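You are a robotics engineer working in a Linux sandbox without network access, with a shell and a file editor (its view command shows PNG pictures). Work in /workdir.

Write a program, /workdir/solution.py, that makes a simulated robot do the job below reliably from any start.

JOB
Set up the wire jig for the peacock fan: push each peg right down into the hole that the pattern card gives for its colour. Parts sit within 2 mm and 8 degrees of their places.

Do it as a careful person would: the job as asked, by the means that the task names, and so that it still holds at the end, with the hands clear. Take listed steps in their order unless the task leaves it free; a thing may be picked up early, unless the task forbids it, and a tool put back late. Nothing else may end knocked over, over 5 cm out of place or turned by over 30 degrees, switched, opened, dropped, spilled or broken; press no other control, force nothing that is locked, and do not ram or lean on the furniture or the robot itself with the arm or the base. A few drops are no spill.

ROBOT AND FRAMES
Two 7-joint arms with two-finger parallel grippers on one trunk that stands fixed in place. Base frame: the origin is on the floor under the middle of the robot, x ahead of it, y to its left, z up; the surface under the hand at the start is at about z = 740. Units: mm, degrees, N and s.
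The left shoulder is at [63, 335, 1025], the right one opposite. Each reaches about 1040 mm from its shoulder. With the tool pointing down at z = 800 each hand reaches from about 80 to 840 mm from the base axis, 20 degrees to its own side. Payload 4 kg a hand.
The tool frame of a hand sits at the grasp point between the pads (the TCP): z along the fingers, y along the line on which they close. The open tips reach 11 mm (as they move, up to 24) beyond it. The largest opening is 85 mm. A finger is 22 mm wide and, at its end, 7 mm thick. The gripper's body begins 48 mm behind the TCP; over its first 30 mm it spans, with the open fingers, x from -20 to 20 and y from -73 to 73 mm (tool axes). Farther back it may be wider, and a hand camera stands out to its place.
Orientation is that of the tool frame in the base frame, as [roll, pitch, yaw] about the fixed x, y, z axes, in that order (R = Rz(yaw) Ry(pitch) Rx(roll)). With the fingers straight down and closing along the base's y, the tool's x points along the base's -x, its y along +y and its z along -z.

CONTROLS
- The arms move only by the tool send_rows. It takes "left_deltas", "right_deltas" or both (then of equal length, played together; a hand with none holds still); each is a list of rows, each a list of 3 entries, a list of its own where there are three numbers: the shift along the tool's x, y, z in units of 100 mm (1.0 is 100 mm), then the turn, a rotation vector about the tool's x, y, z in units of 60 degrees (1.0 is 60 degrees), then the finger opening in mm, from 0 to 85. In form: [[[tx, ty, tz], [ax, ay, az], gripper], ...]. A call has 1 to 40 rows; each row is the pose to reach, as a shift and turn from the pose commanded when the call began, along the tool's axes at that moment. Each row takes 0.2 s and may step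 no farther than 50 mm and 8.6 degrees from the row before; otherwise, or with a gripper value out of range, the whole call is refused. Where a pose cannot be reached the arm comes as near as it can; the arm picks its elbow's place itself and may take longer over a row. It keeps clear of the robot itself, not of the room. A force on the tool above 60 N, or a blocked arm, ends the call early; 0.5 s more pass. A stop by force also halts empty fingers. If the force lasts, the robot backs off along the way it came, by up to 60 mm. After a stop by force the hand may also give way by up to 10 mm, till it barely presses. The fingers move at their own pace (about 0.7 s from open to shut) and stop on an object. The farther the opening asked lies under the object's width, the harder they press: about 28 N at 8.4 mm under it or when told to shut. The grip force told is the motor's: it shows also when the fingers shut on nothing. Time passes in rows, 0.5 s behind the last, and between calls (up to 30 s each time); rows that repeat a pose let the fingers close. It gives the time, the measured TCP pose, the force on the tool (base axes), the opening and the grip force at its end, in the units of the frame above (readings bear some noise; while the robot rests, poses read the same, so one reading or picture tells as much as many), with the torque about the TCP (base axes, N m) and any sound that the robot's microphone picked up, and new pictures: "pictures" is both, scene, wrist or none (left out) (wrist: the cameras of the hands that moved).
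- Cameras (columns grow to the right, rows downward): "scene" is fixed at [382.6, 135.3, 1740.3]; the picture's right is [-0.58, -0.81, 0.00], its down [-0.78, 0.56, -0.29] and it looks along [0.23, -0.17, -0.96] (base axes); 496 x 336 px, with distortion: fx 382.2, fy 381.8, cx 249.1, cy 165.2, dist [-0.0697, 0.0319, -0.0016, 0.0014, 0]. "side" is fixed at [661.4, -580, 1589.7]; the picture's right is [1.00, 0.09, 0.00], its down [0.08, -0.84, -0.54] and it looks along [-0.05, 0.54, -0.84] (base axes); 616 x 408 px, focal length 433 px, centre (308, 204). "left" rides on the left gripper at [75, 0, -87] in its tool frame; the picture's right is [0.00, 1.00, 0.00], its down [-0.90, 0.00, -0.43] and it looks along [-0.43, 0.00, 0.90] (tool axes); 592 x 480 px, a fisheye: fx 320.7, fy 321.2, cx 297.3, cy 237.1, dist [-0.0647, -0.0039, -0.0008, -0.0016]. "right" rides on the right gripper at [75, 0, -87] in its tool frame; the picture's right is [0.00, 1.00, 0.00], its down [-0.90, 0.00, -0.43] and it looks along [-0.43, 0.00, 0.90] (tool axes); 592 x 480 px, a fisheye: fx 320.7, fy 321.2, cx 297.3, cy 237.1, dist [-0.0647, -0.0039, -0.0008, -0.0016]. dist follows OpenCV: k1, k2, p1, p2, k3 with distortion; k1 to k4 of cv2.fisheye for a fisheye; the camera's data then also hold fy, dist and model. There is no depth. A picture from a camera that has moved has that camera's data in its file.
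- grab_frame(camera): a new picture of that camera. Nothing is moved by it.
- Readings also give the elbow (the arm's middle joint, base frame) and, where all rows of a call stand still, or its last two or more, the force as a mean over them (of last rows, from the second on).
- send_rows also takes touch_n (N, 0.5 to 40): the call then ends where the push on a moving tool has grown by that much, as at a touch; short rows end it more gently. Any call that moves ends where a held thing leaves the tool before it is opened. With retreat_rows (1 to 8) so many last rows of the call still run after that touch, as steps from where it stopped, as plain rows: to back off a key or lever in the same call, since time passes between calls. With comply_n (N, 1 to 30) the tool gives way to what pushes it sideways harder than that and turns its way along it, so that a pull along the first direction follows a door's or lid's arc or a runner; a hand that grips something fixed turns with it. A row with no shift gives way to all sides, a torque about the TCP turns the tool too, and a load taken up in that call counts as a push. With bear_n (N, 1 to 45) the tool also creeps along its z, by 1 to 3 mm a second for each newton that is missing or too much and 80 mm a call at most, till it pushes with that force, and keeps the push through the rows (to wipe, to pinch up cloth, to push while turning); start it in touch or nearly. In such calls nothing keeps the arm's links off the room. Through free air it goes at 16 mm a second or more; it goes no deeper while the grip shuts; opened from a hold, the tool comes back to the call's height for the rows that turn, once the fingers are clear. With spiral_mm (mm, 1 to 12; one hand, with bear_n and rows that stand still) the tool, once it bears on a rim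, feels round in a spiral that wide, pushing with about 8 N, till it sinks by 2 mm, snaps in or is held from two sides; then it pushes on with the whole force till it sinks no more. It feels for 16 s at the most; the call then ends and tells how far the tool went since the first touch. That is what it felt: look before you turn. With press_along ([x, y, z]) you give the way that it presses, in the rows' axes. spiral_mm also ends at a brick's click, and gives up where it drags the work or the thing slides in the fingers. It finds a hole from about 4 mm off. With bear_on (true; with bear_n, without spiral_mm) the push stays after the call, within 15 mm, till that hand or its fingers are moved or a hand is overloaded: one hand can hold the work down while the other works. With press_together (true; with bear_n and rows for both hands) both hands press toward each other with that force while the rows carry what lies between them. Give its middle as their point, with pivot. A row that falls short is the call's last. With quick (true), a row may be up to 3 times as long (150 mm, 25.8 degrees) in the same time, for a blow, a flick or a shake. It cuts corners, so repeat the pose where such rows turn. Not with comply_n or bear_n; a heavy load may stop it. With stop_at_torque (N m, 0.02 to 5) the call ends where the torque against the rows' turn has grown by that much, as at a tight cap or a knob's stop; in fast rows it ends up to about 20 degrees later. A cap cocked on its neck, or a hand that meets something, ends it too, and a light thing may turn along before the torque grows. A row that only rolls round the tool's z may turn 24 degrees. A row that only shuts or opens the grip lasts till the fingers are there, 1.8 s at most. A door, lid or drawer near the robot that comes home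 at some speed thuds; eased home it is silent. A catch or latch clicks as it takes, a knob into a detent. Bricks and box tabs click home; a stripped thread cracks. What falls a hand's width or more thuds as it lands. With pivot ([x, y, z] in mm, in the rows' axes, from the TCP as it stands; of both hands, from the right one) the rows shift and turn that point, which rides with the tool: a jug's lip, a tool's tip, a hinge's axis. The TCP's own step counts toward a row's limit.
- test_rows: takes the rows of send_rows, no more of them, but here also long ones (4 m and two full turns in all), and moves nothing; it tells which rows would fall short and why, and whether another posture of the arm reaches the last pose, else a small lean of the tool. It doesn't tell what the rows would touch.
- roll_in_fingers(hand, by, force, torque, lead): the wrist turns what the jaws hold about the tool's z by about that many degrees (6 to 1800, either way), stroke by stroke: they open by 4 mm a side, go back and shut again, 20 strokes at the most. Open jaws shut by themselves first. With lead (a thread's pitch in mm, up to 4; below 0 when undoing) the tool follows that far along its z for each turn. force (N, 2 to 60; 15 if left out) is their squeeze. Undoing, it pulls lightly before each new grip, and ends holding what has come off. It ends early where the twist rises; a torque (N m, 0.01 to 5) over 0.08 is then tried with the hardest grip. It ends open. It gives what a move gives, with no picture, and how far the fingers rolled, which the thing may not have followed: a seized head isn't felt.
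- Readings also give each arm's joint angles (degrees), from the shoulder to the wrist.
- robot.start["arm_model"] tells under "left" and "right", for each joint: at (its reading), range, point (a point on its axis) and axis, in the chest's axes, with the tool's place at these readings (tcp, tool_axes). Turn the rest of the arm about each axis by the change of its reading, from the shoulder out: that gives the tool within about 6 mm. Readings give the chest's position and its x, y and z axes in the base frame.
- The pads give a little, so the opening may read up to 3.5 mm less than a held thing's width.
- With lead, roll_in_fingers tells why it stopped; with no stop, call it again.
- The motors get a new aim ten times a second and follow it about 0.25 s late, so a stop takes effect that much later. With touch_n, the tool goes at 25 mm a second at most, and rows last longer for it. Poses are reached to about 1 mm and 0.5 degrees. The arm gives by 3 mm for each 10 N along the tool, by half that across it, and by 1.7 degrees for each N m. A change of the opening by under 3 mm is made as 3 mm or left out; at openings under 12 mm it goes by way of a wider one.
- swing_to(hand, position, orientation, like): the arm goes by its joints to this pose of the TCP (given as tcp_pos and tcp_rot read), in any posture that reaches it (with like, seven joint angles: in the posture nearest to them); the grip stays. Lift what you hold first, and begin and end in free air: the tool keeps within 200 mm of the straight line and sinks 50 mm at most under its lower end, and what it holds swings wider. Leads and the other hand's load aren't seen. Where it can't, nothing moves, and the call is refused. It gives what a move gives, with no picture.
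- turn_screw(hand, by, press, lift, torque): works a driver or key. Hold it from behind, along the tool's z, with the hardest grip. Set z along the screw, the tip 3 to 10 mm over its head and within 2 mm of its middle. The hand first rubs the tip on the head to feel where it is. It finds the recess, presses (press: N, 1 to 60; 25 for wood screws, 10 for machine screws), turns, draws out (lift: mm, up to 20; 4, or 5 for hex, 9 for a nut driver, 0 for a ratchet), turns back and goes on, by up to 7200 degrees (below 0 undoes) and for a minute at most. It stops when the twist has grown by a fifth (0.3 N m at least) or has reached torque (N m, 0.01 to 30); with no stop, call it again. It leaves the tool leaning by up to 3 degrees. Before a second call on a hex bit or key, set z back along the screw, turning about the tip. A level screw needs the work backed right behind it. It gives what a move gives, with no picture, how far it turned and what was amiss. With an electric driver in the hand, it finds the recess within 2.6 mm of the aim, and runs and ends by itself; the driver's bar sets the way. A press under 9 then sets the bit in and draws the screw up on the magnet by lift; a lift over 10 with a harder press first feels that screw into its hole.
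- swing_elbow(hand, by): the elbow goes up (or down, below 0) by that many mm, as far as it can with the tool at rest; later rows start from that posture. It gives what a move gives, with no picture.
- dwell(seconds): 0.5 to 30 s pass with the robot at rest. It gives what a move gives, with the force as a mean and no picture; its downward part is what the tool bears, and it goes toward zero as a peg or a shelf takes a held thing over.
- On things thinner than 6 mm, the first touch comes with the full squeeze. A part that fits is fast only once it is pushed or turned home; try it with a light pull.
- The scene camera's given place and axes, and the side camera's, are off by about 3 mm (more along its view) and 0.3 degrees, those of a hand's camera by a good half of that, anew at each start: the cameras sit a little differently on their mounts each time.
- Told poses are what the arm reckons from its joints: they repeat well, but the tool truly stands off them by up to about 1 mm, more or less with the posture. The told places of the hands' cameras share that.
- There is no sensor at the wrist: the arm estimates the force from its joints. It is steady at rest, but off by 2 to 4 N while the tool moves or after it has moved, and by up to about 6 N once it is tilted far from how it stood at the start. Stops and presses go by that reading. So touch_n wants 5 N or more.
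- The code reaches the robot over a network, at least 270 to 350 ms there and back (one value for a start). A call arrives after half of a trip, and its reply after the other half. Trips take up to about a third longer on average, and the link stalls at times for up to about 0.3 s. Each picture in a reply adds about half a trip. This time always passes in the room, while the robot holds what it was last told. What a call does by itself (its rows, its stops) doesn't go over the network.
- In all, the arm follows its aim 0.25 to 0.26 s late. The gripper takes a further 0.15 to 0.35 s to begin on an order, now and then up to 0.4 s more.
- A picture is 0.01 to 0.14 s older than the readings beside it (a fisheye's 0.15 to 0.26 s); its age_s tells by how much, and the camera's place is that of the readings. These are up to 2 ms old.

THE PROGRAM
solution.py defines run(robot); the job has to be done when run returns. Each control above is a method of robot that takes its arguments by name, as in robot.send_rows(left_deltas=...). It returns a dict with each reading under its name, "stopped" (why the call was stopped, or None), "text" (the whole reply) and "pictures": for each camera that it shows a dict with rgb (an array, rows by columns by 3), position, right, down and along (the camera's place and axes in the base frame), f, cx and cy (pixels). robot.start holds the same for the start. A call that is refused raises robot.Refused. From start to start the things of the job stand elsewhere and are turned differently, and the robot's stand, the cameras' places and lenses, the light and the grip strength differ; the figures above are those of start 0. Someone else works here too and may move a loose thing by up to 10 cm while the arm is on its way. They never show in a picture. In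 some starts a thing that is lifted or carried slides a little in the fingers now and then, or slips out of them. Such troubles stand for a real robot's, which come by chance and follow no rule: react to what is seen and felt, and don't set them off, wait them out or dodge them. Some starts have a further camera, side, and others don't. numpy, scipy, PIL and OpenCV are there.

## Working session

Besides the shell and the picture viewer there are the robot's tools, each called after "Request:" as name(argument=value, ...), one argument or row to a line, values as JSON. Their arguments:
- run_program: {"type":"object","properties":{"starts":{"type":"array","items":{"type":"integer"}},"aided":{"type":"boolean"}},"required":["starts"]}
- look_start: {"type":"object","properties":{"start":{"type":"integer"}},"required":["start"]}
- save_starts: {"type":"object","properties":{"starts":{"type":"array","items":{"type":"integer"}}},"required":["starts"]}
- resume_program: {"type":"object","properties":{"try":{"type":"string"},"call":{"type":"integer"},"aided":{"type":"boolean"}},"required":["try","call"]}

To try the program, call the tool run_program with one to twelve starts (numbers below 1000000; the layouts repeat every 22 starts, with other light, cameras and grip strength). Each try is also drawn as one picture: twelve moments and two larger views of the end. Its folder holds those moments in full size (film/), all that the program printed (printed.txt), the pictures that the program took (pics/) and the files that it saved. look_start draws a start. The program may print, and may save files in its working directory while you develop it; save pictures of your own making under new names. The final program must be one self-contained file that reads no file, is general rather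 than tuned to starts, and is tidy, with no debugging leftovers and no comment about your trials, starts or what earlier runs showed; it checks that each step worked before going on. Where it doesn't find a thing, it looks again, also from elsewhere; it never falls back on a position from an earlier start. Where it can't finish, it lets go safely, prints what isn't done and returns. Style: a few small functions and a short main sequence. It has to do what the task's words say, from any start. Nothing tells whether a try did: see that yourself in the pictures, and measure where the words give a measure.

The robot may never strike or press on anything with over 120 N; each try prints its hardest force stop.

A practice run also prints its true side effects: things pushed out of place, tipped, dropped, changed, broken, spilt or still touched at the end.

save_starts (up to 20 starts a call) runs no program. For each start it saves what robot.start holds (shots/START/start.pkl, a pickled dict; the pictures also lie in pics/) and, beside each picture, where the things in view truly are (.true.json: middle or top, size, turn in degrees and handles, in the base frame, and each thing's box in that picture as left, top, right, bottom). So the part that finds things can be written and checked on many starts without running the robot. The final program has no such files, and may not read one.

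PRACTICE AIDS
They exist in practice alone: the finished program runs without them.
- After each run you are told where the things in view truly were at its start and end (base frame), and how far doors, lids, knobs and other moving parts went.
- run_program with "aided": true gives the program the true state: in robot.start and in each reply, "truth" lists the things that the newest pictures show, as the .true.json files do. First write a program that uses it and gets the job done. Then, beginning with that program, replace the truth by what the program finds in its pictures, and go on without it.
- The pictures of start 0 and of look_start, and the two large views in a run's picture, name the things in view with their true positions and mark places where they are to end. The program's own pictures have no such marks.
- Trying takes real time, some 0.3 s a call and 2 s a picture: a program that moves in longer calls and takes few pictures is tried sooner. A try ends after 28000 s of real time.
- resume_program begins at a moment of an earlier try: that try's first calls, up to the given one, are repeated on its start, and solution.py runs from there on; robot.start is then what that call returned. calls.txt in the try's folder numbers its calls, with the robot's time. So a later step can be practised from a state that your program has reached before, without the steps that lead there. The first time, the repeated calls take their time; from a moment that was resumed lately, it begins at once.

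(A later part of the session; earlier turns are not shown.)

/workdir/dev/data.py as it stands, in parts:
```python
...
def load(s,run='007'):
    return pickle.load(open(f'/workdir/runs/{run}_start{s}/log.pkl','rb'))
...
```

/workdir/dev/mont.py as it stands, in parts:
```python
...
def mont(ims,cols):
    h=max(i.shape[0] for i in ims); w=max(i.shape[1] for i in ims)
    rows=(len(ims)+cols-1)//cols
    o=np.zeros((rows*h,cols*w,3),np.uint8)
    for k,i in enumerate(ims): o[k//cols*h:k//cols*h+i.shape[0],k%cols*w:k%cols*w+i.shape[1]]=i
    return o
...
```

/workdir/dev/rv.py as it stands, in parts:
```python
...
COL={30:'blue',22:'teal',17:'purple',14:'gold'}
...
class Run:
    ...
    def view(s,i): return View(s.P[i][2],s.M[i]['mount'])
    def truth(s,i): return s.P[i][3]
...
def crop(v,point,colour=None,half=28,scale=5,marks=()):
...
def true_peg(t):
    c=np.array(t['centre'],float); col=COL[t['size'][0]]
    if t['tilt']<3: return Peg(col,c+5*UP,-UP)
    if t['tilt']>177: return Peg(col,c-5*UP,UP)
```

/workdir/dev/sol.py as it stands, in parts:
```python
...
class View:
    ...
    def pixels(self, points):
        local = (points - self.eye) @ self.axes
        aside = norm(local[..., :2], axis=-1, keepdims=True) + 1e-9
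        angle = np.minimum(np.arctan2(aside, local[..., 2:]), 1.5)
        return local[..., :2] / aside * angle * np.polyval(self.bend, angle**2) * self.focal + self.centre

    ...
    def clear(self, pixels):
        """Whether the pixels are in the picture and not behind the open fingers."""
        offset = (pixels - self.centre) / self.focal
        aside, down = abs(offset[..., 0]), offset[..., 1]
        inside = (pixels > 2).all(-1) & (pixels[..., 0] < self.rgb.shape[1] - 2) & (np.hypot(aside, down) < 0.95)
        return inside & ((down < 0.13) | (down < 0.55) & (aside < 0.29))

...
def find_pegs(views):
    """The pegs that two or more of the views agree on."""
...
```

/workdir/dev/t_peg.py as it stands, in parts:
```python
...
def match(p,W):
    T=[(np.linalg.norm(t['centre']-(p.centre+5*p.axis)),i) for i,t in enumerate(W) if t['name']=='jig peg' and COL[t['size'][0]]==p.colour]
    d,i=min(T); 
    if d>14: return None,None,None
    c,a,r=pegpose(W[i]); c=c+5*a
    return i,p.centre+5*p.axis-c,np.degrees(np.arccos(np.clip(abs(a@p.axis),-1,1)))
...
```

```bash
cd /workdir && cat src/e_plan.py src/f_steps.py
```

```text
# ---------------------------------------------------------------- planning

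@dataclass
class Reach:
    """A pose at which the fingers take or leave the peg, their opening there, and the peg in the tool's frame."""
    pose: Pose
    opening: float
    held: Peg
    peg: Peg


def span(held):
    """How far apart the peg keeps the pads."""
    return 2 * HALF_BODY + PIN if abs(held.axis[1]) > 0.9 else 2 * held.radius


def side_holds(colour, slants):
    """Ways to hold a body that slants from the fingers by those angles: cost, peg in the tool's frame, and how
    far the fingertips stand out from its middle, along its axis and across it."""
    for slant, shift, depth in product(np.radians(slants), np.arange(-10, 11.0), np.arange(-10, 10.0)):
        axis, centre = np.array([-np.sin(slant), 0, np.cos(slant)]), np.array([shift, 0, TIP + depth])
        line = centre + np.outer(np.arange(0.25 - HALF_BODY, HALF_BODY, 0.5), axis)
        contact = np.sum((abs(line[:, 0]) < 10.5) & (line[:, 2] < TIP - 1)) / 2
        if contact >= 6:
            corners = np.array([(-11, 0, TIP), (11, 0, TIP)]) - centre
            yield 30 / contact + 0.02 * abs(shift), Peg(colour, centre, axis), (corners @ axis).max(), (corners @ unit(UP - axis * axis[2])).max()


@lru_cache
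def setting_holds(colour):
    """Holds in which a peg can be pushed home."""
    return [(cost + abs(held.axis[0]), held) for cost, held, along, _ in side_holds(colour, (15, 25, 35, 45))
            if along <= HALF_BODY - 2.5]


@lru_cache
def laying_holds(colour):
    """Holds in which a peg can be laid on the table: by its sides or else by its ends."""
    slants = [way * slant for way in (1, -1) for slant in (60, 70, 80, 90, 100, 110, 120, 135)]
    sides = [(cost + 2 * abs(held.axis[2]), held) for cost, held, _, across in side_holds(colour, slants)
             if across <= RADIUS[colour] - 1]
    ends = [(5 + 4 / depth + abs(shift) / 4, Peg(colour, np.array([shift, -way * PIN / 2, TIP - depth]), np.array([0.0, way, 0])))
            for way, shift, depth in product((1, -1), (-6, -3, 0, 3, 6), (3, 4, 5, 6, 8))]
    return sides + ends


def strain(arm, positions, axes):
    """How awkward the poses are for the arm; infinite where they are out of the question."""
    stretch = norm(positions - WRIST * axes[..., 2] - arm.shoulder, axis=-1)
    outward = heading(arm.bearing(positions))
    twist, sideways = abs(np.angle(flat(axes[..., 0]) / outward, deg=True)), abs((flat(axes[..., 2]) / outward).imag)
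    cost = twist / 90 + 3 * sideways + 5 * abs(axes[..., 2, 1]) + np.maximum(stretch - 680, 0) / 20 + np.maximum(330 - stretch, 0) / 30
    return np.where((stretch > 270) & (stretch < 724) & (axes[..., 2, 2] < -0.65) & (twist < 165), cost, np.inf)


def reaches(arm, room, relief, pegs, holds, slack=0.0, limit=np.inf):
    """Yields, best first, the ways to have one of the (cost, peg) in one of the (cost, hold) with the hand clear."""
    if not pegs:
        return
    (peg_costs, pegs), (hold_costs, holds) = zip(*pegs), zip(*holds)
    spins = Rotation.from_rotvec(np.outer(np.arange(0, 360, 7.5), UP), degrees=True).as_matrix()
    axes = (frames(np.array([peg.axis for peg in pegs]))[:, None, None] @ spins[:, None]
            @ frames(np.array([held.axis for held in holds]), -UP).transpose(0, 2, 1))
    positions = (np.array([peg.centre for peg in pegs])[:, None, None]
                 - np.einsum("pshij,hj->pshi", axes, np.array([held.centre for held in holds])))
    costs = strain(arm, positions, axes)
    costs = np.where(costs < limit, costs, np.inf) + np.array(peg_costs)[:, None, None] + hold_costs
    costs = costs[..., None] + [fit[3] for fit in FITS]
    done = set()
    for p, s, h, f in zip(*np.unravel_index(np.argsort(costs, axis=None)[:np.isfinite(costs).sum()], costs.shape)):
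        key, pose, opening = (p, s, *holds[h].axis), Pose(positions[p, s, h], axes[p, s, h]), span(holds[h]) + FITS[f][0]
        if key not in done and room.headroom(relief[f], pose.position + hand_points(opening) @ pose.axes.T) + slack >= FITS[f][2]:
            done.add(key)
            yield Reach(pose, opening, holds[h], pegs[p])


def has_room(room, relief, peg):
    return room.headroom(relief[-1], peg.parts()[0]) > -1


def seats(arm, room, relief, held):
    """Yields the ways to set the held peg; holes on the arm's own side and far from it come first."""
    pegs = [room.seat(hole) for hole in room.open_holes(held.colour)]
    pegs = [(-(arm.side * peg.centre[1] + 0.6 * peg.centre[0]) / 25, peg) for peg in pegs if has_room(room, relief, peg)]
    return reaches(arm, room, relief, pegs, [(0, held)], slack=2)


def free_spots(arm, room, relief):
    """Places on the table near the robot with nothing around them."""
    around = np.outer((0, 15, 30, 45), heading(np.arange(0, 360, 20))).ravel()
    spots = [complex(x, arm.side * y) for x, y in product((370, 410, 450), (130, 190, 250, 310, 370))]
    return [spot for spot in spots if room.headroom(relief[0], at_level(spot + around, TABLE)) >= 0]


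def stands(arm, room, relief, held):
    """Yields the ways to stand the held peg on its pin on the table."""
    pegs = [(0, Peg(held.colour, at_level(spot, TABLE + HALF_BODY + PIN), -UP)) for spot in free_spots(arm, room, relief)]
    return reaches(arm, room, relief, pegs, [(0, held)], slack=3)


def rests(arm, room, relief, held):
    """Yields the ways to lay the held peg on the table, at best so that it can be set from there."""
    body = hand_points(OPEN)[hand_points(OPEN)[:, 2] < -20] - (0, 0, TIP)
    pegs = []
    for spot, turn in product(free_spots(arm, room, relief), range(-180, 180, 15)):
        centre = at_level(spot, TABLE + held.radius)
        yaw = arm.bearing(centre) + turn
        cramped = room.headroom(relief[0], centre + body @ tool_axes(yaw, -45).T) < 4
        pegs.append((abs(turn) / 25 + 8 * cramped, Peg(held.colour, centre, at_level(-heading(yaw), 0))))
    return reaches(arm, room, relief, pegs, [(0, held)], slack=3)


def route(arm, room, relief, start, goal, opening, held=None):
    """Poses that lead from the start to the goal, or to the nearest free pose above it, over everything."""
    points = np.concatenate([hand_points(opening), *(held.parts() if held else [])])
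    heights = np.maximum(relief[0], BLOCK_TOP + 2 * HALF_BODY) + 15
    path = arm.steps(start, goal, 10)
    lacks = [max(-room.headroom(heights, pose.position + points @ pose.axes.T), 0) for pose in path]
    level = max([pose.position[2] + lack for pose, lack in zip(path, lacks) if lack], default=0)
    poses = [pose.raised(level - pose.position[2]) for pose in (start, goal) if level > pose.position[2] + 1]
    return poses + [goal.raised(lacks[-1])]


def foresee_reach(arm, room, relief, reach, joints, held=None):
    """The joint angles after a visit to the reach from above, or None where the arm can't follow."""
    poses = route(arm, room, relief, arm.links(joints)[0], reach.pose.raised(HOVER), reach.opening if held else OPEN, held)
    return arm.foresee(poses + [reach.pose, reach.pose.raised(HOVER)], joints)


def choose_place(arm, room, relief, places, held, joints):
    """The best of the places for the held peg that the arm can get to, or None."""
    for place in islice(places(arm, room, relief, held), 20):
        if foresee_reach(arm, room, relief, place, joints, held) is not None:
            return place
    return None


def choose_grasp(arm, room, peg):
    """A grasp from which the peg can be set, or else put down better; and which of the two it is for."""
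    relief = room.relief(without=peg)
    ways = [(setting_holds, seats, 2.5), (setting_holds, stands, 2.5), (laying_holds, rests, np.inf),
            (setting_holds, seats, np.inf), (setting_holds, stands, np.inf)]
    for holds, places, limit in ways[3:4] if peg.axis[2] < -0.99 else ways:
        for grasp in islice(reaches(arm, room, relief, [(0, peg)], holds(peg.colour), limit=limit), 30):
            joints = foresee_reach(arm, room, relief, grasp, arm.joints)
            if joints is not None and choose_place(arm, room, relief, places, grasp.held, joints):
                return grasp, places
    raise Trouble(f"the {arm.name} hand has no way to take the {peg.colour} peg")


# ---------------------------------------------------------------- steps

def way_to(arm, room, goal):
    """The poses that lead to the goal, or None if the arm can't follow them."""
    poses = route(arm, room, room.relief(), arm.aim, goal, arm.opening, arm.held)
    return None if arm.foresee(poses) is None else poses


def travel(arm, room, goal):
    poses = way_to(arm, room, goal)
    if not poses and not arm.held:
        park(arm, room)
        poses = way_to(arm, room, goal)
    if not poses:
        raise Trouble(f"the {arm.name} arm can't get there")
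    for pose in poses:
        if not arm.is_at(pose):
            arm.move(pose, 25 if arm.held else 45)


def park(arm, room):
    """Takes the hand out of the way and gives the arm its usual posture back."""
    for pose in way_to(arm, room, arm.home) or [arm.aim.raised(max(arm.home.position[2] - arm.aim.position[2], 0))]:
        if not arm.is_at(pose):
            arm.feel(pose, 45)
    if arm.is_twisted() or norm(arm.pose.position - arm.home.position) > 10:
        arm.go_home()


def view_from(arm, room, pose):
    travel(arm, room, pose)
    return arm.look()


def read_card(arms):
    for y, arm in product((100, 0, 210), arms):
        arm.move(Pose(np.array([570, arm.side * y, 1060.0]), tool_axes(-15 * arm.side, 55)))
        reading = read_pattern(arm.look())
        arm.move(arm.home)
        if reading:
            return reading
    raise Trouble("the pattern card could not be read")


def locate_jig(arm, room):
    """Looks for the jig, first from close to where it was last, then from higher up."""
    looks = [(room.jig.centre, 190, 15), (room.jig.centre, 300, None)] if room.jig else []
    looks += [(complex(x, arm.side * y), 300, None) for x, y in ((620, 40), (540, -50), (700, 100))]
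    for place, distance, lean in looks:
        pose = arm.viewpoint(at_level(place, JIG_TOP), distance, lean)
        jig = way_to(arm, room, pose) and find_jig([view_from(arm, room, pose)], room.jig)
        if jig:
            room.jig = jig
            return
    raise Trouble("the jig was not found")


def calibrate(arm, room):
    """Finds how the hand's camera truly sits, by rolling the hand over the jig."""
    locate_jig(arm, room)
    middle = at_level(room.jig.centre, JIG_TOP)
    axes, views = tool_axes(arm.bearing(middle), 15), []
    for roll in (-65, 0, 65):
        travel(arm, room, Pose(middle - 150 * axes[:, 2], axes @ Rotation.from_euler("z", roll, degrees=True).as_matrix()))
        views.append(arm.look())
    jigs = [find_jig([view]) for view in views]
    views = [view for view, jig in zip(views, jigs) if jig and jig.matches(jigs[1])]
    if len(views) > 1:
        arm.mount = mount_error(views, jigs[1])


def survey(arms, room):
    """Finds everything anew from high up."""
    views = []
    for arm in arms:
        park(arm, room)
    for arm in arms:
        for place, lean in SURVEY:
            views.append(view_from(arm, room, arm.viewpoint(at_level(place, TABLE) * (1, arm.side, 1), 385, lean)))
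        park(arm, room)
    room.jig = find_jig(views, room.jig) or room.jig
    room.note_clutter(views)
    pegs = room.pegs_in(views)
    room.note_blocks(find_blocks(views, pegs, room.jig))
    room.pegs, room.filled = [], set()
    room.note_pegs(pegs)


def examine(arm, room, lead):
    """Looks at a peg from close by; gives it as it truly is, or None if it is not there or is set."""
    views = [view_from(arm, room, arm.viewpoint(lead.centre, 200, aside=aside)) for aside in (40, -40)]
    pegs = room.pegs_in(views)
    room.note_blocks(find_blocks(views, pegs, room.jig))
    room.pegs = [peg for peg in room.pegs if peg is not lead]
    room.note_pegs([peg for peg in pegs if abs(flat(peg.centre - lead.centre)) < 130])
    return next((peg for peg in room.pegs if peg.colour == lead.colour and norm(peg.centre - lead.centre) < 15), None)


def take(arm, room, peg, grasp):
    travel(arm, room, grasp.pose.raised(HOVER))
    seen = find_again(arm.look(), peg)
    if not seen:
        raise Trouble(f"the {peg.colour} peg is no longer where it was")
    goal = Pose(grasp.pose.position + seen.centre - peg.centre, grasp.pose.axes)
    arm.grip(grasp.opening)
    arm.move(goal.raised(40))
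    if arm.feel(goal, 4, touch=7):
        if arm.pose.position[2] > goal.position[2] + 3:
            raise Trouble("the fingers met something on the way to the peg")
        arm.move(arm.aim.raised(1.5))
    held = arm.pose.relative(seen)
    room.pegs.remove(peg)
    arm.grip(span(held) - 9)
    if abs(arm.width - span(held) + 1) > 3.5:
        arm.grip(grasp.opening)
        raise Trouble(f"the fingers missed the {peg.colour} peg")
    arm.held = Peg(peg.colour, held.centre * (1, 0, 1) + grasp.held.centre * (0, 1, 0), grasp.held.axis)
    arm.move(goal.raised(15), 5)
    arm.move(goal.raised(HOVER), 20)


def let_go(arm, opening):
    arm.held = None
    arm.grip(opening)
    arm.move(arm.aim.raised(HOVER), 15)
    arm.grip(OPEN)


def put_down(arm, room, places):
    rest = choose_place(arm, room, room.relief(), places, arm.held, arm.joints)
    if not rest:
        raise Trouble(f"there is no place to put the {arm.held.colour} peg down")
    travel(arm, room, rest.pose.raised(HOVER))
    if not arm.feel(rest.pose.raised(8), 5, touch=7):
        arm.feel(rest.pose.raised(-3), 1.5, touch=5)
    room.pegs.append(rest.peg)
    let_go(arm, rest.opening)


def push_home(arm, room):
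    locate_jig(arm, room)
    seat = choose_place(arm, room, room.relief(), seats, arm.held, arm.joints)
    if not seat:
        raise Trouble(f"no hole for the {arm.held.colour} peg can be reached")
    hole = next(hole for hole in room.pattern if room.is_seated(seat.peg, hole))
    travel(arm, room, seat.pose.raised(HOVER))
    arm.look()
    arm.move(seat.pose.raised(40))
    if not arm.feel(seat.pose.raised(PIN + 4), 4, touch=7):
        arm.feel(seat.pose.raised(-1), 1.5, touch=5)
    for search in ({}, {"spiral_mm": 5}):
        if arm.pose.position[2] > seat.pose.position[2] + 4:
            arm.press(10, **search)
    if arm.pose.position[2] > seat.pose.position[2] + 6:
        raise Trouble(f"the {arm.held.colour} peg did not go into its hole")
    arm.press(14)
    let_go(arm, seat.opening)
    if not find_again(arm.look(), room.seat(hole)):
        raise Trouble(f"the {room.pattern[hole]} peg does not stand in its hole")
    room.filled.add(hole)


def recover(arm, room):
    """Lifts the hand clear and puts down what it still holds."""
    if not arm.holds():
        arm.held = None
    arm.feel(arm.aim.raised(np.clip(TABLE + 110 - arm.aim.position[2], 0, HOVER)), 10)
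    if arm.holds():
        put_down(arm, room, stands if arm.held.axis[2] > 0.7 else rests)
    arm.held = None
    arm.grip(OPEN)


def next_job(arms, room, failures):
    """The arm and the peg to go on with, or None. One just laid out comes first, then those whose holes
    will be the hardest to get at. A peg that gave trouble waits, and then gets the other arm."""
    def doubt(arm, peg):
        across = arm.side * (peg.centre[1] - room.jig.centre.imag) < 0
        return 1.5 * across + sum(arm is who and norm(peg.centre - where) < 15 for who, where in failures)

    def rank(job):
        arm, peg = job
        return (doubt(arm, peg), peg.centre[0] > 470, not room.jig.covers(flat(peg.centre), JIG_HALF),
                room.leeway(peg.colour) > 22, -arm.side, peg.axis[2] > -0.99, peg.centre[0])

    jobs = [(arm, peg) for arm, peg in product(arms, room.pegs) if room.open_holes(peg.colour) and doubt(arm, peg) < 2]
    return min(jobs, key=rank, default=None)


def handle(arm, room, lead):
    """Sets the peg, or else puts it down so that it can be set."""
    peg = examine(arm, room, lead)
    if not peg:
        raise Trouble(f"the {lead.colour} peg is not where it was seen")
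    grasp, places = choose_grasp(arm, room, peg)
    take(arm, room, peg, grasp)
    if places is seats:
        push_home(arm, room)
    else:
        put_down(arm, room, places)


def set_pegs(arms, room):
    """Goes on till a fresh survey shows nothing more that can be done."""
    failures = []
    for _ in range(60):
        if not next_job(arms, room, failures):
            survey(arms, room)
        job = next_job(arms, room, failures)
        if not job:
            return
        arm, lead = job
        try:
            for each in arms:
                if each is not arm or each.is_twisted():
                    park(each, room)
            handle(arm, room, lead)
        except Trouble as trouble:
            print(f"Looking again: {trouble}.")
            failures.append((arm, lead.centre))
            recover(arm, room)
            room.pegs = []


def hole_name(hole):
    return f"{'ABCDEFG'[hole // 9]}{hole % 9 + 1}"


def run(robot):
    arms = [Arm(robot, "left"), Arm(robot, "right")]
    for arm in arms:
        if abs(arm.pose.position[1]) > 400:
            arm.move(Pose(arm.pose.position * (1, 0, 1) + (0, arm.side * 330, 0), arm.pose.axes))
    for arm in arms:
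        arm.go_home()
    room = Room(*read_card(arms))
    for arm in arms:
        calibrate(arm, room)
        park(arm, room)
    set_pegs(arms, room)
    print("Open:", [hole_name(hole) for hole in room.open_holes()])
```

```bash
cd /workdir && cat dev/z_debug.py dev/rv.py dev/build.sh dev/dbg.sh dev/lg.sh dev/pv.py; ls dev runs
```

```text
# ================= development log
import time as _time, pickle as _pickle, traceback as _tb
_F = open("log.txt", "w")
_S = {"t": 0, "truth": {}, "n": 0, "pics": [], "arms": {}, "meta": [], "depth": 0}
def _log(*a):
    print(f"[{_S['t']:.0f} #{_S['n']}]" + "  " * _S["depth"], *a, file=_F, flush=True)
def _p(x):
    if isinstance(x, Peg): return f"{x.colour}{np.round(x.centre,1).tolist()}ax{np.round(x.axis,2).tolist()}"
    if isinstance(x, Pose):
        r = Rotation.from_matrix(x.axes).as_euler("xyz", degrees=True)
        return f"{np.round(x.position,1).tolist()}@{r[2]:.0f}/{-r[1]:.0f}/{wrapped(r[0]-180):.0f}"
    if isinstance(x, Reach): return f"Reach({_p(x.pose)} op{x.opening:.0f} held {_p(x.held)} peg {_p(x.peg)})"
    if isinstance(x, Arm): return x.name
    if isinstance(x, Board): return f"Board({np.round(x.centre,1)},{np.angle(x.turn,deg=True):.1f})"
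    if isinstance(x, (tuple, list)): return "(" + ", ".join(map(_p, x[:16])) + ")"
    if isinstance(x, (Room, View)): return ""
    if isinstance(x, np.ndarray): return str(np.round(x, 2).tolist()) if x.size < 10 else "arr"
    if callable(x): return x.__name__
    return str(x)[:80]
def _plain(x):
    if isinstance(x, (Peg, Pose, Board)): return (type(x).__name__, dict(vars(x)))
    if isinstance(x, list): return [_plain(v) for v in x]
    return x
def _dump(name, a):
    arm, room = a[:2]
    _pickle.dump({"start": {k: v for k, v in arm.robot.start.items() if k != "pictures"}, "arm": {k: _plain(getattr(arm, k)) for k in "name joints aim pose opening held mount width".split()},
                  "room": {k: _plain(getattr(room, k)) for k in "card pattern jig blocks pegs filled".split()}, "clutter": np.packbits(room.clutter),
                  "args": [_plain(x) if not callable(x) else x.__name__ for x in a[2:]]}, open(f"state_{name}_{_S['n']}.pkl", "wb"))
def _wrap(name, args=True):
    f = globals()[name]
    def g(*a, **k):
        if args: _log(">", name, *map(_p, a))
        _S["depth"] += 1; t = _time.process_time()
        try: r = f(*a, **k)
        except Exception as e:
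            _S["depth"] -= 1; _log("!!", name, repr(e))
            if name in ("choose_grasp", "travel", "push_home", "put_down"): _dump(name, a)
            raise
        _S["depth"] -= 1
        if r is not None or (not args and name != "travel"): _log("<", name, _p(r), f"cpu{_time.process_time()-t:.1f}")
        if name in ("survey",):
            room = a[1]; _log("ROOM", _p(room.jig), _p(room.blocks), sorted(room.filled), _p(room.card))
            for peg in room.pegs: _log("   ", _p(peg))
            cv2.imwrite(f"relief{_S['n']}.png", np.clip((room.relief()[3] - 740) * 3, 0, 255).astype(np.uint8)[::-1].T[::-1, :])
        return r
    g.__name__ = name
    globals()[name] = g
for _n in "calibrate survey examine take put_down hover_over_hole push_home recover let_go".split():
    if _n in globals(): _wrap(_n)
for _n in "travel choose_grasp find_again find_jig mount_error find_blocks choose_place".split():
    if _n in globals(): _wrap(_n, False)
class _Robot:
    def __init__(s, r): s.r = r; s.start = r.start; s.Refused = r.Refused
    def __getattr__(s, name):
        def call(**k):
            _S["n"] += 1
            o = getattr(s.r, name)(**k)
            _S["t"] = o.get("time", _S["t"])
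            if name == "grab_frame":
                arm = _S["arms"].get(k["camera"])
                if arm and arm.held:
                    e = arm.pose.carry(arm.held); c = e.centre + 5 * e.axis
                    T = [t for t in o.get("truth") or [] if t["name"] == "jig peg" and t["size"][0] == 2 * e.radius and norm(t["centre"] - c) < 30]
                    for t in T: _log("HELD", e.colour, "true-est tool", np.round((t["centre"] - c) @ arm.pose.axes, 1).tolist(), "base", np.round(t["centre"] - c, 1).tolist(), "tilt", t["tilt"], "est", round(np.degrees(np.arccos(np.clip(-e.axis[2], -1, 1)))))
                _S["meta"].append(arm and {k: _plain(getattr(arm, k)) for k in "pose opening held mount width".split()})
                _S["pics"].append((_S["n"], k["camera"], o["pictures"][k["camera"]], o.get("truth")))
                _log("pic", len(_S["pics"]) - 1, k["camera"])
                for t in o.get("truth") or []:
                    if _S["truth"].get(t["name"] + str(t["centre"])) is None:
                        _S["truth"][t["name"] + str(t["centre"])] = 1
                        _log("      TRUE", t["name"], t.get("size",[0])[0], t["centre"], "yaw", t.get("yaw"), "tilt", t.get("tilt"))
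            else:
                h = k.get("hand") or ("left" if "left_deltas" in k else "right")
                rows = k.get(h + "_deltas", [])
                opts = {a: b for a, b in k.items() if a.endswith(("_n", "_mm"))}
                r = o[h + "_tcp_rot"]
                extra = [l for l in o["text"].split("\n") if not l.startswith(("left_", "right_", "chest", "time", "left joints", "right joints")) and l.strip()]
                _log(name[:5], h[0], len(rows), opts or "", o[h + "_tcp_pos"], f"{r[2]:.1f}/{-r[1]:.1f}/{wrapped(r[0]-180):.1f}", "F", o[h + "_ft_force"], "w", o[h + "_grip_width"],
                     "gf", o[h + "_gripper_force"], "j", np.round(o[h + "_joint angles"]).astype(int).tolist(), extra or "")
            return o
        return call
_init = Arm.__init__
def _arm_init(s, robot, name): _init(s, robot, name); _S["arms"][name] = s
Arm.__init__ = _arm_init
_run = run
def run(robot):
    try: _run(_Robot(robot))
    except Exception:
        _log(_tb.format_exc()); print(_tb.format_exc()[-600:])
    finally:
        _pickle.dump(_S["pics"], open("pics.pkl", "wb")); _pickle.dump(_S["meta"], open("meta.pkl", "wb"))
import sys,pickle; sys.path.insert(0,'/workdir/dev')
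from sol import *
import sol
from mont import mont
COL={30:'blue',22:'teal',17:'purple',14:'gold'}
def unplain(x):
    if isinstance(x,tuple) and len(x)==2 and isinstance(x[1],dict): return getattr(sol,x[0])(**x[1])
    if isinstance(x,list): return [unplain(v) for v in x]
    return x
class Run:
    def __init__(s,name):
        s.name=name; s.P=pickle.load(open(f'/workdir/runs/{name}/pics.pkl','rb')); s.M=pickle.load(open(f'/workdir/runs/{name}/meta.pkl','rb'))
    def view(s,i): return View(s.P[i][2],s.M[i]['mount'])
    def truth(s,i): return s.P[i][3]
    def meta(s,i): return {k:unplain(v) for k,v in s.M[i].items()}
    def at(s,n): return [i for i,p in enumerate(s.P) if p[0]==n][0]
class Fake: pass
def state(path):
    S=pickle.load(open(path,'rb')); rob=Fake(); rob.start=S['start']
    arm=Arm(rob,S['arm']['name'])
    for k,v in S['arm'].items(): setattr(arm,k,unplain(v))
    R={k:unplain(v) for k,v in S['room'].items()}
    room=Room(R['card'],R['pattern'])
    for k,v in R.items(): setattr(room,k,v)
    room.clutter=np.unpackbits(S['clutter']).reshape(room.SHAPE)>0
    return arm,room,[unplain(a) for a in S['args']]
def crop(v,point,colour=None,half=28,scale=5,marks=()):
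    x,y=v.pixels(np.array(point,float)).round().astype(int)
    img=np.pad(v.rgb,((half,half),(half,half),(0,0)))
    x=int(np.clip(x,0,591)); y=int(np.clip(y,0,479))
    c=cv2.resize(img[y:y+2*half,x:x+2*half],None,fx=scale,fy=scale,interpolation=cv2.INTER_CUBIC).clip(0,255).astype(np.uint8)[...,::-1].copy()
    if colour:
        m=cv2.resize(np.pad(v.scores[colour],half,constant_values=-1)[y:y+2*half,x:x+2*half],None,fx=scale,fy=scale)>0
        cs,_=cv2.findContours(m.astype(np.uint8),cv2.RETR_LIST,cv2.CHAIN_APPROX_NONE); cv2.drawContours(c,cs,-1,(0,0,255),1)
    for p in marks:
        u=(v.pixels(p)-(x-half,y-half)+.5)*scale-.5
        cv2.circle(c,tuple(u.round().astype(int)),1,(0,255,0),-1)
    return c
def true_peg(t):
    c=np.array(t['centre'],float); col=COL[t['size'][0]]
    if t['tilt']<3: return Peg(col,c+5*UP,-UP)
    if t['tilt']>177: return Peg(col,c-5*UP,UP)
#!/bin/sh
cd /workdir && cat src/[a-y]_*.py > dev/sol.py
#!/bin/sh
cd /workdir && dev/build.sh && cat dev/sol.py dev/z_debug.py > solution.py
#!/bin/sh
# lg.sh file from to
awk -v a=$2 -v b=$3 '{ if (match($0,/#[0-9]+\]/)) n=substr($0,RSTART+1,RLENGTH-2)+0; if (n>=a && n<=b) print }' /workdir/runs/$1/log.txt | sed -e 's/ gf [0-9.]* j \[[^]]*\]//' -e 's/stopped in row \([0-9]*\) ([a-z]* hand): the force on the tool changed.*/TOUCH \1/' -e 's/; the commanded pose.*//' -e 's/ax\[-0.0, -0.0, -1.0\]/UPR/g' -e 's/ cpu0\..*$//' -e 's/  */ /g' -e 's/send_ //' | cut -c1-${4:-240}
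import sys,pickle,cv2,numpy as np
sys.path.insert(0,'/workdir/dev')
from mont import mont
def pics(run): return pickle.load(open(f'/workdir/runs/{run}/pics.pkl','rb'))
if __name__=='__main__':
    ims=[]
    for a in sys.argv[1:]:
        if '_start' in a: P=pics(a); r=a; continue
        n,c,p,t=P[int(a)]; i=p['rgb'][...,::-1].copy(); cv2.putText(i,f'{r} {a} #{n} {c}',(5,20),0,0.6,(0,0,255),2); ims.append(i)
    cv2.imwrite('/workdir/tmp/a.png',mont(ims,min(3,len(ims))))
dev:
build.sh
card.py
col.py
col2.py
col3.py
data.py
dbg.sh
geo.py
handgeo.py
kin.py
lg.sh
logm.py
mont.py
pv.py
rv.py
sol.py
survey.py
t_cal.py
t_card0.py
t_far.py
t_g.py
t_j.py
t_j2.py
t_peg.py
t_plan.py
t_pnp.py
truth.py
vis.py
x0.py
z_debug.py
zoom.py

runs:
003_start2
004_start0
005_start0
006_start0
007_start1
007_start10
007_start11
007_start12
007_start2
007_start3
007_start4
007_start5
007_start6
007_start7
007_start8
007_start9
008_start0
008_start2
009_start0
009_start2
010_start0
010_start1
010_start10
010_start12
010_start3
010_start5
```

View /workdir/start0/pics/000_side.png

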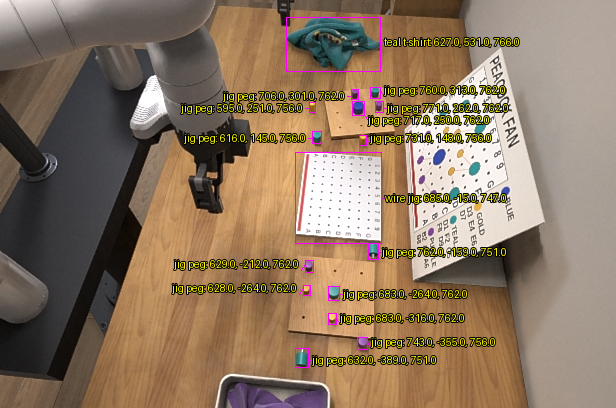

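```bash
cd /workdir && ls runs/010_start0 runs/010_start0/film | head -60; cat dev/t_plan.py dev/t_far.py dev/mont.py; for r in runs/010_*; do echo $r; grep -c "pic " $r/log.txt; grep '!!' $r/log.txt | cut -c1-150; done
```

```text
runs/010_start0:
calls.txt
film
film.png
log.txt
meta.pkl
pics
pics.pkl
printed.txt
relief1090.png
relief1182.png
relief1227.png
relief1461.png
relief1494.png
relief41.png
relief465.png
relief611.png
relief710.png
relief745.png
relief814.png
relief885.png
solution.py
state_choose_grasp_591.pkl
state_push_home_1161.pkl
state_push_home_1440.pkl
state_put_down_689.pkl
state_put_down_723.pkl
state_travel_1161.pkl
state_travel_1440.pkl
state_travel_689.pkl
state_travel_723.pkl

runs/010_start0/film:
00_0s.png
01_89s.png
02_144s.png
03_286s.png
04_442s.png
05_749s.png
06_925s.png
07_1276s.png
08_1570s.png
09_2142s.png
10_2502s.png
11_2827s.png
import sys,time,pickle; sys.path.insert(0,'dev')
from sol import *
import sol
from truth import layout
COL={30:'blue',22:'teal',17:'purple',14:'gold'}
PAT={22:'blue',**{h:'teal' for h in (27,35,46,52,58)},**{h:'purple' for h in (3,5,10,16)},**{h:'gold' for h in (29,33,39,41)}}
class Fake: pass
def ik_home(arm):
    j=np.array(HOME_JOINTS,float)
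    for _ in range(30):
        pose,points,axes=arm.links(j)
        J=np.vstack([np.cross(axes,pose.position-points).T,300*axes.T])
        e=np.append(arm.home.position-pose.position,300*Rotation.from_matrix(arm.home.axes@pose.axes.T).as_rotvec())
        j=j+np.degrees(np.linalg.pinv(J)@e)*0.5
    return j
def build(s,rng):
    jig,blocks,pegs=layout(s)
    room=Room(Board(max(850,jig['centre'][0]+230)-0j-42,-1j),PAT)
    room.jig=Board(complex(*jig['centre'][:2]),heading(jig['yaw']))
    room.blocks=[Board(complex(*c),np.exp(1j*y)) for c,y in blocks]
    for t in pegs:
        c=np.array(t['centre'],float); r=t['size'][0]/2
        if t['tilt'] in (89,90,91):
            y=np.radians(t['yaw']); a=np.array([-np.sin(y),np.cos(y),0])*rng.choice([1,-1]); c[2]=740+r
        elif t['tilt']>170: a=UP.copy()
        else: a=-UP
        room.pegs.append(Peg(COL[t['size'][0]],c-5*a,a))
    return room
def d(arm,p):
    a=arm.angles(p); return f"{(a[0]-arm.bearing(p.position)):.0f}/{a[1]:.0f}/{a[2]:.0f}"
if __name__=='__main__':
  for s in map(int,sys.argv[1:]):
    rob=Fake(); rob.start=pickle.load(open(f'shots/{s}/start.pkl','rb'))
    room=build(s,np.random.default_rng(s))
    print('== layout',s,len(room.pegs))
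    arms=[Arm(rob,n) for n in ('left','right')]; Hs={a:ik_home(a) for a in arms}; passed=[]
    if 1:
        for _ in range(32):
            job=next_job(arms,room,passed)
            if not job: break
            arm,peg=job; name=arm.name
            arm.joints=Hs[arm]; arm.aim=arm.pose=arm.home
            t=time.time()
            try: g,places=choose_grasp(arm,room,peg)
            except Trouble as e:
                print('  !!',name,peg.colour,peg.centre.round(),peg.axis.round(2),e,round(time.time()-t,1)); passed.append((arm,peg.centre)); continue
            rel=room.relief(without=peg)
            j=foresee_reach(arm,room,rel,g,arm.joints)
            room.pegs.remove(peg)
            p=choose_place(arm,room,rel,places,g.held,j)
            print(f"  {name[0]} {peg.colour:6} {peg.centre.round()} ax{peg.axis.round(1)} g {d(arm,g.pose)} sp{g.opening-span(g.held):.0f} held{g.held.centre.round()}{g.held.axis.round(1)} {places.__name__} {p.peg.centre.round()} {d(arm,p.pose)} sp{p.opening-span(g.held):.0f} {time.time()-t:.1f}s")
            room.note_pegs([p.peg])
    print('  open',room.open_holes())
import sys; sys.path.insert(0,'dev')
from t_plan import *
rob=Fake(); rob.start=pickle.load(open('shots/0/start.pkl','rb'))
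room=build(0,np.random.default_rng(0)); room.card=Board(854.2+47.4j,heading(-89)); r2=Room(room.card,PAT); r2.jig=Board(686.9-14.1j,heading(-89.9)); r2.blocks=[Board(684.7-262.9j,heading(89.3))]; room=r2
peg=Peg('teal',np.array([764.1,-153.4,751]),unit(np.array([0.02,-1,0])))
room.pegs=[peg]; room.filled={22,39,41,16,5,3}
arm=Arm(rob,'right'); arm.joints=ik_home(arm); arm.aim=arm.pose=arm.home
rel=room.relief(without=peg)
for g in islice(reaches(arm,room,rel,[(0,peg)],laying_holds('teal')),40):
    j=foresee_reach(arm,room,rel,g,arm.joints)
    print(d(arm,g.pose),g.opening,g.held.centre,g.held.axis.round(2),None if j is None else j.round(), norm(g.pose.position-WRIST*g.pose.axes[:,2]-arm.shoulder).round())
# viewpoints
for name in ('left','right'):
  arm=Arm(rob,name); H=ik_home(arm); arm.joints=H; arm.aim=arm.pose=arm.home
  for y in range(600,-301,-100):
    print(name,f'{y:5}',''.join('.' if all(way_to(arm,room,arm.viewpoint(np.array([x,arm.side*y,750.]),200,aside=a)) for a in (40,-40)) else 'X' for x in range(300,901,50)))
import cv2,numpy as np,sys
def mont(ims,cols):
    h=max(i.shape[0] for i in ims); w=max(i.shape[1] for i in ims)
    rows=(len(ims)+cols-1)//cols
    o=np.zeros((rows*h,cols*w,3),np.uint8)
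    for k,i in enumerate(ims): o[k//cols*h:k//cols*h+i.shape[0],k%cols*w:k%cols*w+i.shape[1]]=i
    return o
if __name__=='__main__':
    cam=sys.argv[1]; out=sys.argv[2]; cols=int(sys.argv[3])
    ims=[]
    for s in sys.argv[4:]:
        i=cv2.imread(f'shots/{s}/pics/000_{cam}.png'); cv2.putText(i,s,(5,20),0,0.7,(0,0,255),2); ims.append(i)
    cv2.imwrite(out,mont(ims,cols))
runs/010_start0
355
[1052 #591] !! choose_grasp Trouble('the left hand has no way to take the gold peg')
[1242 #689]   !! travel Trouble('the peg slipped out')
[1242 #689] !! put_down Trouble('the peg slipped out')
[1302 #723]   !! travel Trouble('the peg slipped out')
[1302 #723] !! put_down Trouble('the peg slipped out')
[1568 #864] !! take Trouble('the fingers missed the gold peg')
[2148 #1161]   !! travel Trouble('the peg slipped out')
[2148 #1161] !! push_home Trouble('the peg slipped out')
[2234 #1207] !! take Trouble('the gold peg is no longer where it was')
[2698 #1440]   !! travel Trouble('the peg slipped out')
[2698 #1440] !! push_home Trouble('the peg slipped out')
[2752 #1473] !! take Trouble('the peg slipped out')
runs/010_start1
135
[197 #104] !! take Trouble('the fingers missed the purple peg')
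runs/010_start10
201
[281 #139] !! push_home Trouble('the gold peg does not stand in its hole')
[401 #204] !! take Trouble('the gold peg is no longer where it was')
[757 #410]   !! travel Trouble('the peg slipped out')
[757 #410] !! push_home Trouble('the peg slipped out')
runs/010_start12
53
[356 #202] !! push_home ValueError('cannot convert float NaN to integer')
runs/010_start3
69
[144 #78] !! take Trouble('the fingers missed the gold peg')
[398 #236] !! push_home ValueError('cannot convert float NaN to integer')
runs/010_start5
325
[1119 #589] !! choose_grasp Trouble('the left hand has no way to take the gold peg')
```

```bash
cd /workdir && cat > dev/t_sets.py <<'EOF'
import sys,re; sys.path.insert(0,'/workdir/dev')
from rv import *
def sets(name):
    """(kind, [pic indices]) from the log"""
    out=[]; cur=None
    for l in open(f'/workdir/runs/{name}/log.txt'):
        m=re.match(r'\[\d+ #\d+\](\s*)([><!]+ \w+|pic \d+|ROOM)',l)
        if not m: continue
        w=m.group(2)
        if w.startswith('> '):
            if w[2:] in('survey','examine','take','push_home','put_down','calibrate'): cur=[w[2:],[]]; out.append(cur)
        elif w.startswith('pic') and cur: cur[1].append(int(w[4:]))
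    return out
def truths(R,idx):
    T={}
    for i in idx:
        for t in R.truth(i) or []:
            if t['name']=='jig peg': T[tuple(np.round(t['centre'],0))]=t
    return list(T.values())
def cls(t):
    if t['tilt']>170: return 'head'
    if 80<t['tilt']<100: return 'lying'
    if t['tilt']>10: return 'lean'
    return {756:'pin',760:'seat',762:'block'}.get(round(t['centre'][2]),'other')
def pcls(p):
    return 'head' if p.axis[2]>.99 else 'up' if p.axis[2]<-.99 else 'lying' if abs(p.axis[2])<.01 else 'lean'
if __name__=='__main__':
    from collections import defaultdict,Counter
    E=defaultdict(list); C=defaultdict(Counter); bad=[]
    for name in sys.argv[1:]:
        R=Run(name)
        for kind,idx in sets(name):
            if kind not in('survey','examine') or len(idx)<2: continue
            V=[R.view(i) for i in idx]; T=truths(R,idx); P=find_pegs(V); used=set()
            for t in T:
                c=np.array(t['centre']); col=COL[t['size'][0]]
                if kind=='examine' and not all(v.clear(v.pixels(c)) and norm(c-v.eye)<280 for v in V): continue
                m=[p for p in P if p.colour==col and norm(p.centre+5*p.axis-c)<16]
                key=(kind,col,cls(t))
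                if not m: C[key]['miss']+=1; bad.append((name,idx[0],key,'miss',c)); continue
                p=m[0]; used.add(p); C[key][pcls(p)]+=1
                tp=true_peg(t)
                if tp: E[key].append(p.centre-tp.centre)
                else: E[key].append(p.centre+5*p.axis-c)
                want={'seat':'up','pin':'up','block':'up','other':'up'}.get(cls(t),cls(t))
                if want!=pcls(p): bad.append((name,idx[0],key,pcls(p),c))
    for k in sorted(C):
        e=np.array(E[k]) if E[k] else np.zeros((1,3))
        print(k,dict(C[k]),'xy max %.1f p90 %.1f'%(norm(e[:,:2],axis=1).max(),np.percentile(norm(e[:,:2],axis=1),90)),'z %.1f [%.1f %.1f]'%(e[:,2].mean(),e[:,2].min(),e[:,2].max()))
    pickle.dump(bad,open('/workdir/tmp/bad.pkl','wb'))
EOF
dev/build.sh; time timeout 550 python3 dev/t_sets.py 010_start1 010_start10 010_start5 010_start3 010_start12
```

```text
('examine', 'blue', 'block') {'up': 13} xy max 2.2 p90 1.7 z 1.4 [-0.4 3.9]
('examine', 'blue', 'seat') {'up': 21, 'miss': 2} xy max 2.6 p90 2.4 z 0.9 [-1.6 2.1]
('examine', 'gold', 'block') {'up': 13} xy max 2.1 p90 2.0 z 1.6 [-0.0 3.4]
('examine', 'gold', 'lying') {'lying': 53, 'miss': 1} xy max 2.0 p90 1.6 z 0.4 [-1.4 4.4]
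('examine', 'gold', 'pin') {'up': 26} xy max 2.9 p90 1.6 z 0.5 [-1.8 2.4]
('examine', 'gold', 'seat') {'head': 64, 'miss': 3, 'up': 2} xy max 4.6 p90 3.1 z 3.0 [-2.6 5.7]
('examine', 'purple', 'block') {'miss': 3, 'up': 35} xy max 2.4 p90 2.1 z 1.0 [-1.4 3.4]
('examine', 'purple', 'lying') {'lying': 9} xy max 11.1 p90 3.6 z 1.8 [-0.7 4.3]
('examine', 'purple', 'pin') {'up': 15} xy max 3.2 p90 2.3 z 0.8 [-1.3 3.9]
('examine', 'purple', 'seat') {'up': 48, 'lying': 1, 'miss': 19} xy max 4.2 p90 3.2 z 1.1 [-2.1 3.2]
('examine', 'teal', 'block') {'up': 41, 'miss': 8} xy max 2.3 p90 1.9 z 0.7 [-2.3 2.4]
('examine', 'teal', 'head') {'head': 2, 'miss': 1} xy max 3.7 p90 3.4 z 1.1 [-2.2 4.4]
('examine', 'teal', 'lying') {'lying': 21, 'miss': 3} xy max 2.7 p90 2.4 z 0.7 [-2.1 4.1]
('examine', 'teal', 'pin') {'up': 7} xy max 2.1 p90 2.0 z -0.1 [-0.7 1.5]
('examine', 'teal', 'seat') {'up': 78, 'miss': 8} xy max 4.6 p90 3.1 z 0.8 [-2.4 2.6]
('survey', 'blue', 'block') {'up': 9} xy max 1.7 p90 1.2 z 1.1 [0.4 1.9]
('survey', 'blue', 'seat') {'up': 11} xy max 1.2 p90 0.9 z 1.1 [-0.9 2.0]
('survey', 'gold', 'block') {'up': 13} xy max 2.2 p90 2.1 z 2.5 [0.5 4.2]
('survey', 'gold', 'lying') {'lying': 12} xy max 1.8 p90 1.2 z 1.4 [-0.1 3.1]
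('survey', 'gold', 'pin') {'up': 14, 'miss': 3} xy max 2.7 p90 2.3 z 2.2 [0.3 4.5]
('survey', 'gold', 'seat') {'up': 33, 'head': 5} xy max 1.8 p90 1.1 z 3.3 [1.4 5.3]
('survey', 'purple', 'block') {'up': 15} xy max 2.3 p90 2.2 z 1.4 [0.3 3.1]
('survey', 'purple', 'lying') {'lying': 12} xy max 10.5 p90 2.1 z 2.9 [-0.2 5.7]
('survey', 'purple', 'pin') {'up': 15} xy max 2.3 p90 2.2 z 0.6 [-0.9 2.2]
('survey', 'purple', 'seat') {'up': 38} xy max 1.5 p90 1.2 z 2.0 [-0.3 3.3]
('survey', 'teal', 'block') {'up': 40} xy max 2.2 p90 1.7 z 1.0 [-0.2 2.8]
('survey', 'teal', 'head') {'head': 1} xy max 0.6 p90 0.6 z 3.0 [3.0 3.0]
('survey', 'teal', 'lying') {'lying': 8} xy max 2.3 p90 2.2 z 1.2 [0.1 2.2]
('survey', 'teal', 'pin') {'up': 4} xy max 1.9 p90 1.7 z -0.2 [-1.3 2.0]
('survey', 'teal', 'seat') {'up': 47} xy max 2.0 p90 1.3 z 1.9 [-0.0 3.0]
real	0m32.303s
user	0m32.199s
sys	0m1.086s
```

```bash
cd /workdir && cat > dev/t_show.py <<'EOF'
import sys; sys.path.insert(0,'/workdir/dev')
from t_sets import *
bad=pickle.load(open('/workdir/tmp/bad.pkl','rb'))
sel=[b for b in bad if all(a in (*b[2],b[3]) for a in sys.argv[1:])]
rng=np.random.default_rng(0); sel=[sel[i] for i in sorted(rng.permutation(len(sel))[:12])]
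RS={}; ims=[]
for name,i,key,got,c in sel:
    R=RS.setdefault(name,None) or Run(name); RS[name]=R
    idx=[s for s in sets(name) if s[1] and s[1][0]==i][0][1]
    V=[R.view(j) for j in idx]; V=[v for v in V if v.clear(v.pixels(c))]; V.sort(key=lambda v:norm(v.eye-c))
    for v in V[:2]:
        im=crop(v,c,key[1],half=32,scale=4); cv2.putText(im,f'{name[9:]} {i} {key[1]} {key[2]}>{got}',(3,14),0,0.42,(0,0,255),1); ims.append(im)
cv2.imwrite('/workdir/tmp/a.png',mont(ims,6))
EOF
timeout 200 python3 dev/t_show.py gold seat
```

```text
(no output)
```

View /workdir/tmp/a.png

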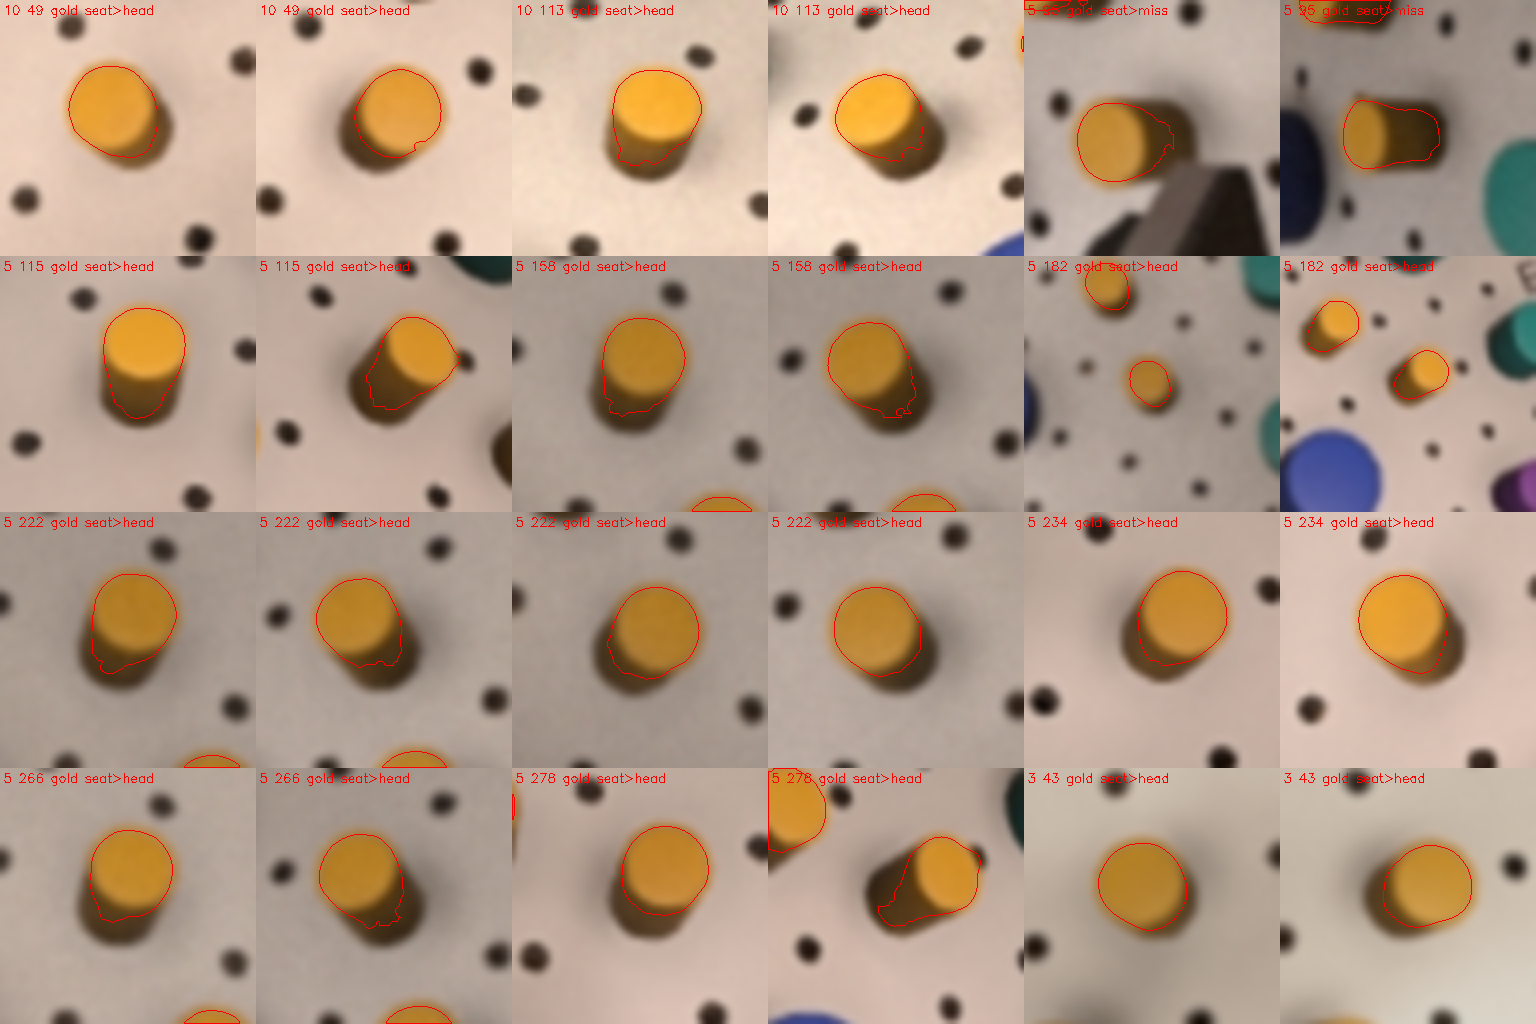

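```bash
cd /workdir && cat > dev/t_show2.py <<'EOF'
import sys; sys.path.insert(0,'/workdir/dev')
from t_sets import *
want=sys.argv[1].split(','); ims=[]
for name in sys.argv[2:]:
    R=Run(name)
    for i in range(len(R.P)):
        for t in R.truth(i) or []:
            if t['name']=='jig peg' and cls(t)==want[0] and (len(want)<2 or COL[t['size'][0]]==want[1]) and R.M[i]:
                ims.append((name,i,t,R))
rng=np.random.default_rng(0); ims=[ims[i] for i in sorted(rng.permutation(len(ims))[:60])]; out=[]
for name,i,t,R in ims:
    v=R.view(i); c=np.array(t['centre'])
    if not v.clear(v.pixels(c)) or len(out)>=24: continue
    im=crop(v,c,COL[t['size'][0]],half=32,scale=4); cv2.putText(im,f'{name} {i} {norm(c-v.eye):.0f}',(3,14),0,0.42,(0,0,255),1); out.append(im)
cv2.imwrite('/workdir/tmp/a.png',mont(out,6))
EOF
timeout 300 python3 dev/t_show2.py head 010_start5 009_start2 010_start0; cat dev/data.py | head -50
```

```text
import pickle,numpy as np
def load(s,run='007'):
    return pickle.load(open(f'/workdir/runs/{run}_start{s}/log.pkl','rb'))
def world(log):
    T={}
    for l in log:
        for t in l[4]: T[(t['name'],)+tuple(np.round(t['centre']).astype(int))]=t
    return list(T.values())
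COL={30:'blue',22:'teal',17:'purple',14:'gold'}Traceback (most recent call last):
  File "/workdir/dev/t_show2.py", line 5, in <module>
    R=Run(name)
  File "/workdir/dev/rv.py", line 12, in __init__
    s.name=name; s.P=pickle.load(open(f'/workdir/runs/{name}/pics.pkl','rb')); s.M=pickle.load(open(f'/workdir/runs/{name}/meta.pkl','rb'))
                                                                                               ~~~~^^^^^^^^^^^^^^^^^^^^^^^^^^^^^^^^^^^^^^^
FileNotFoundError: [Errno 2] No such file or directory: '/workdir/runs/009_start2/meta.pkl'
```

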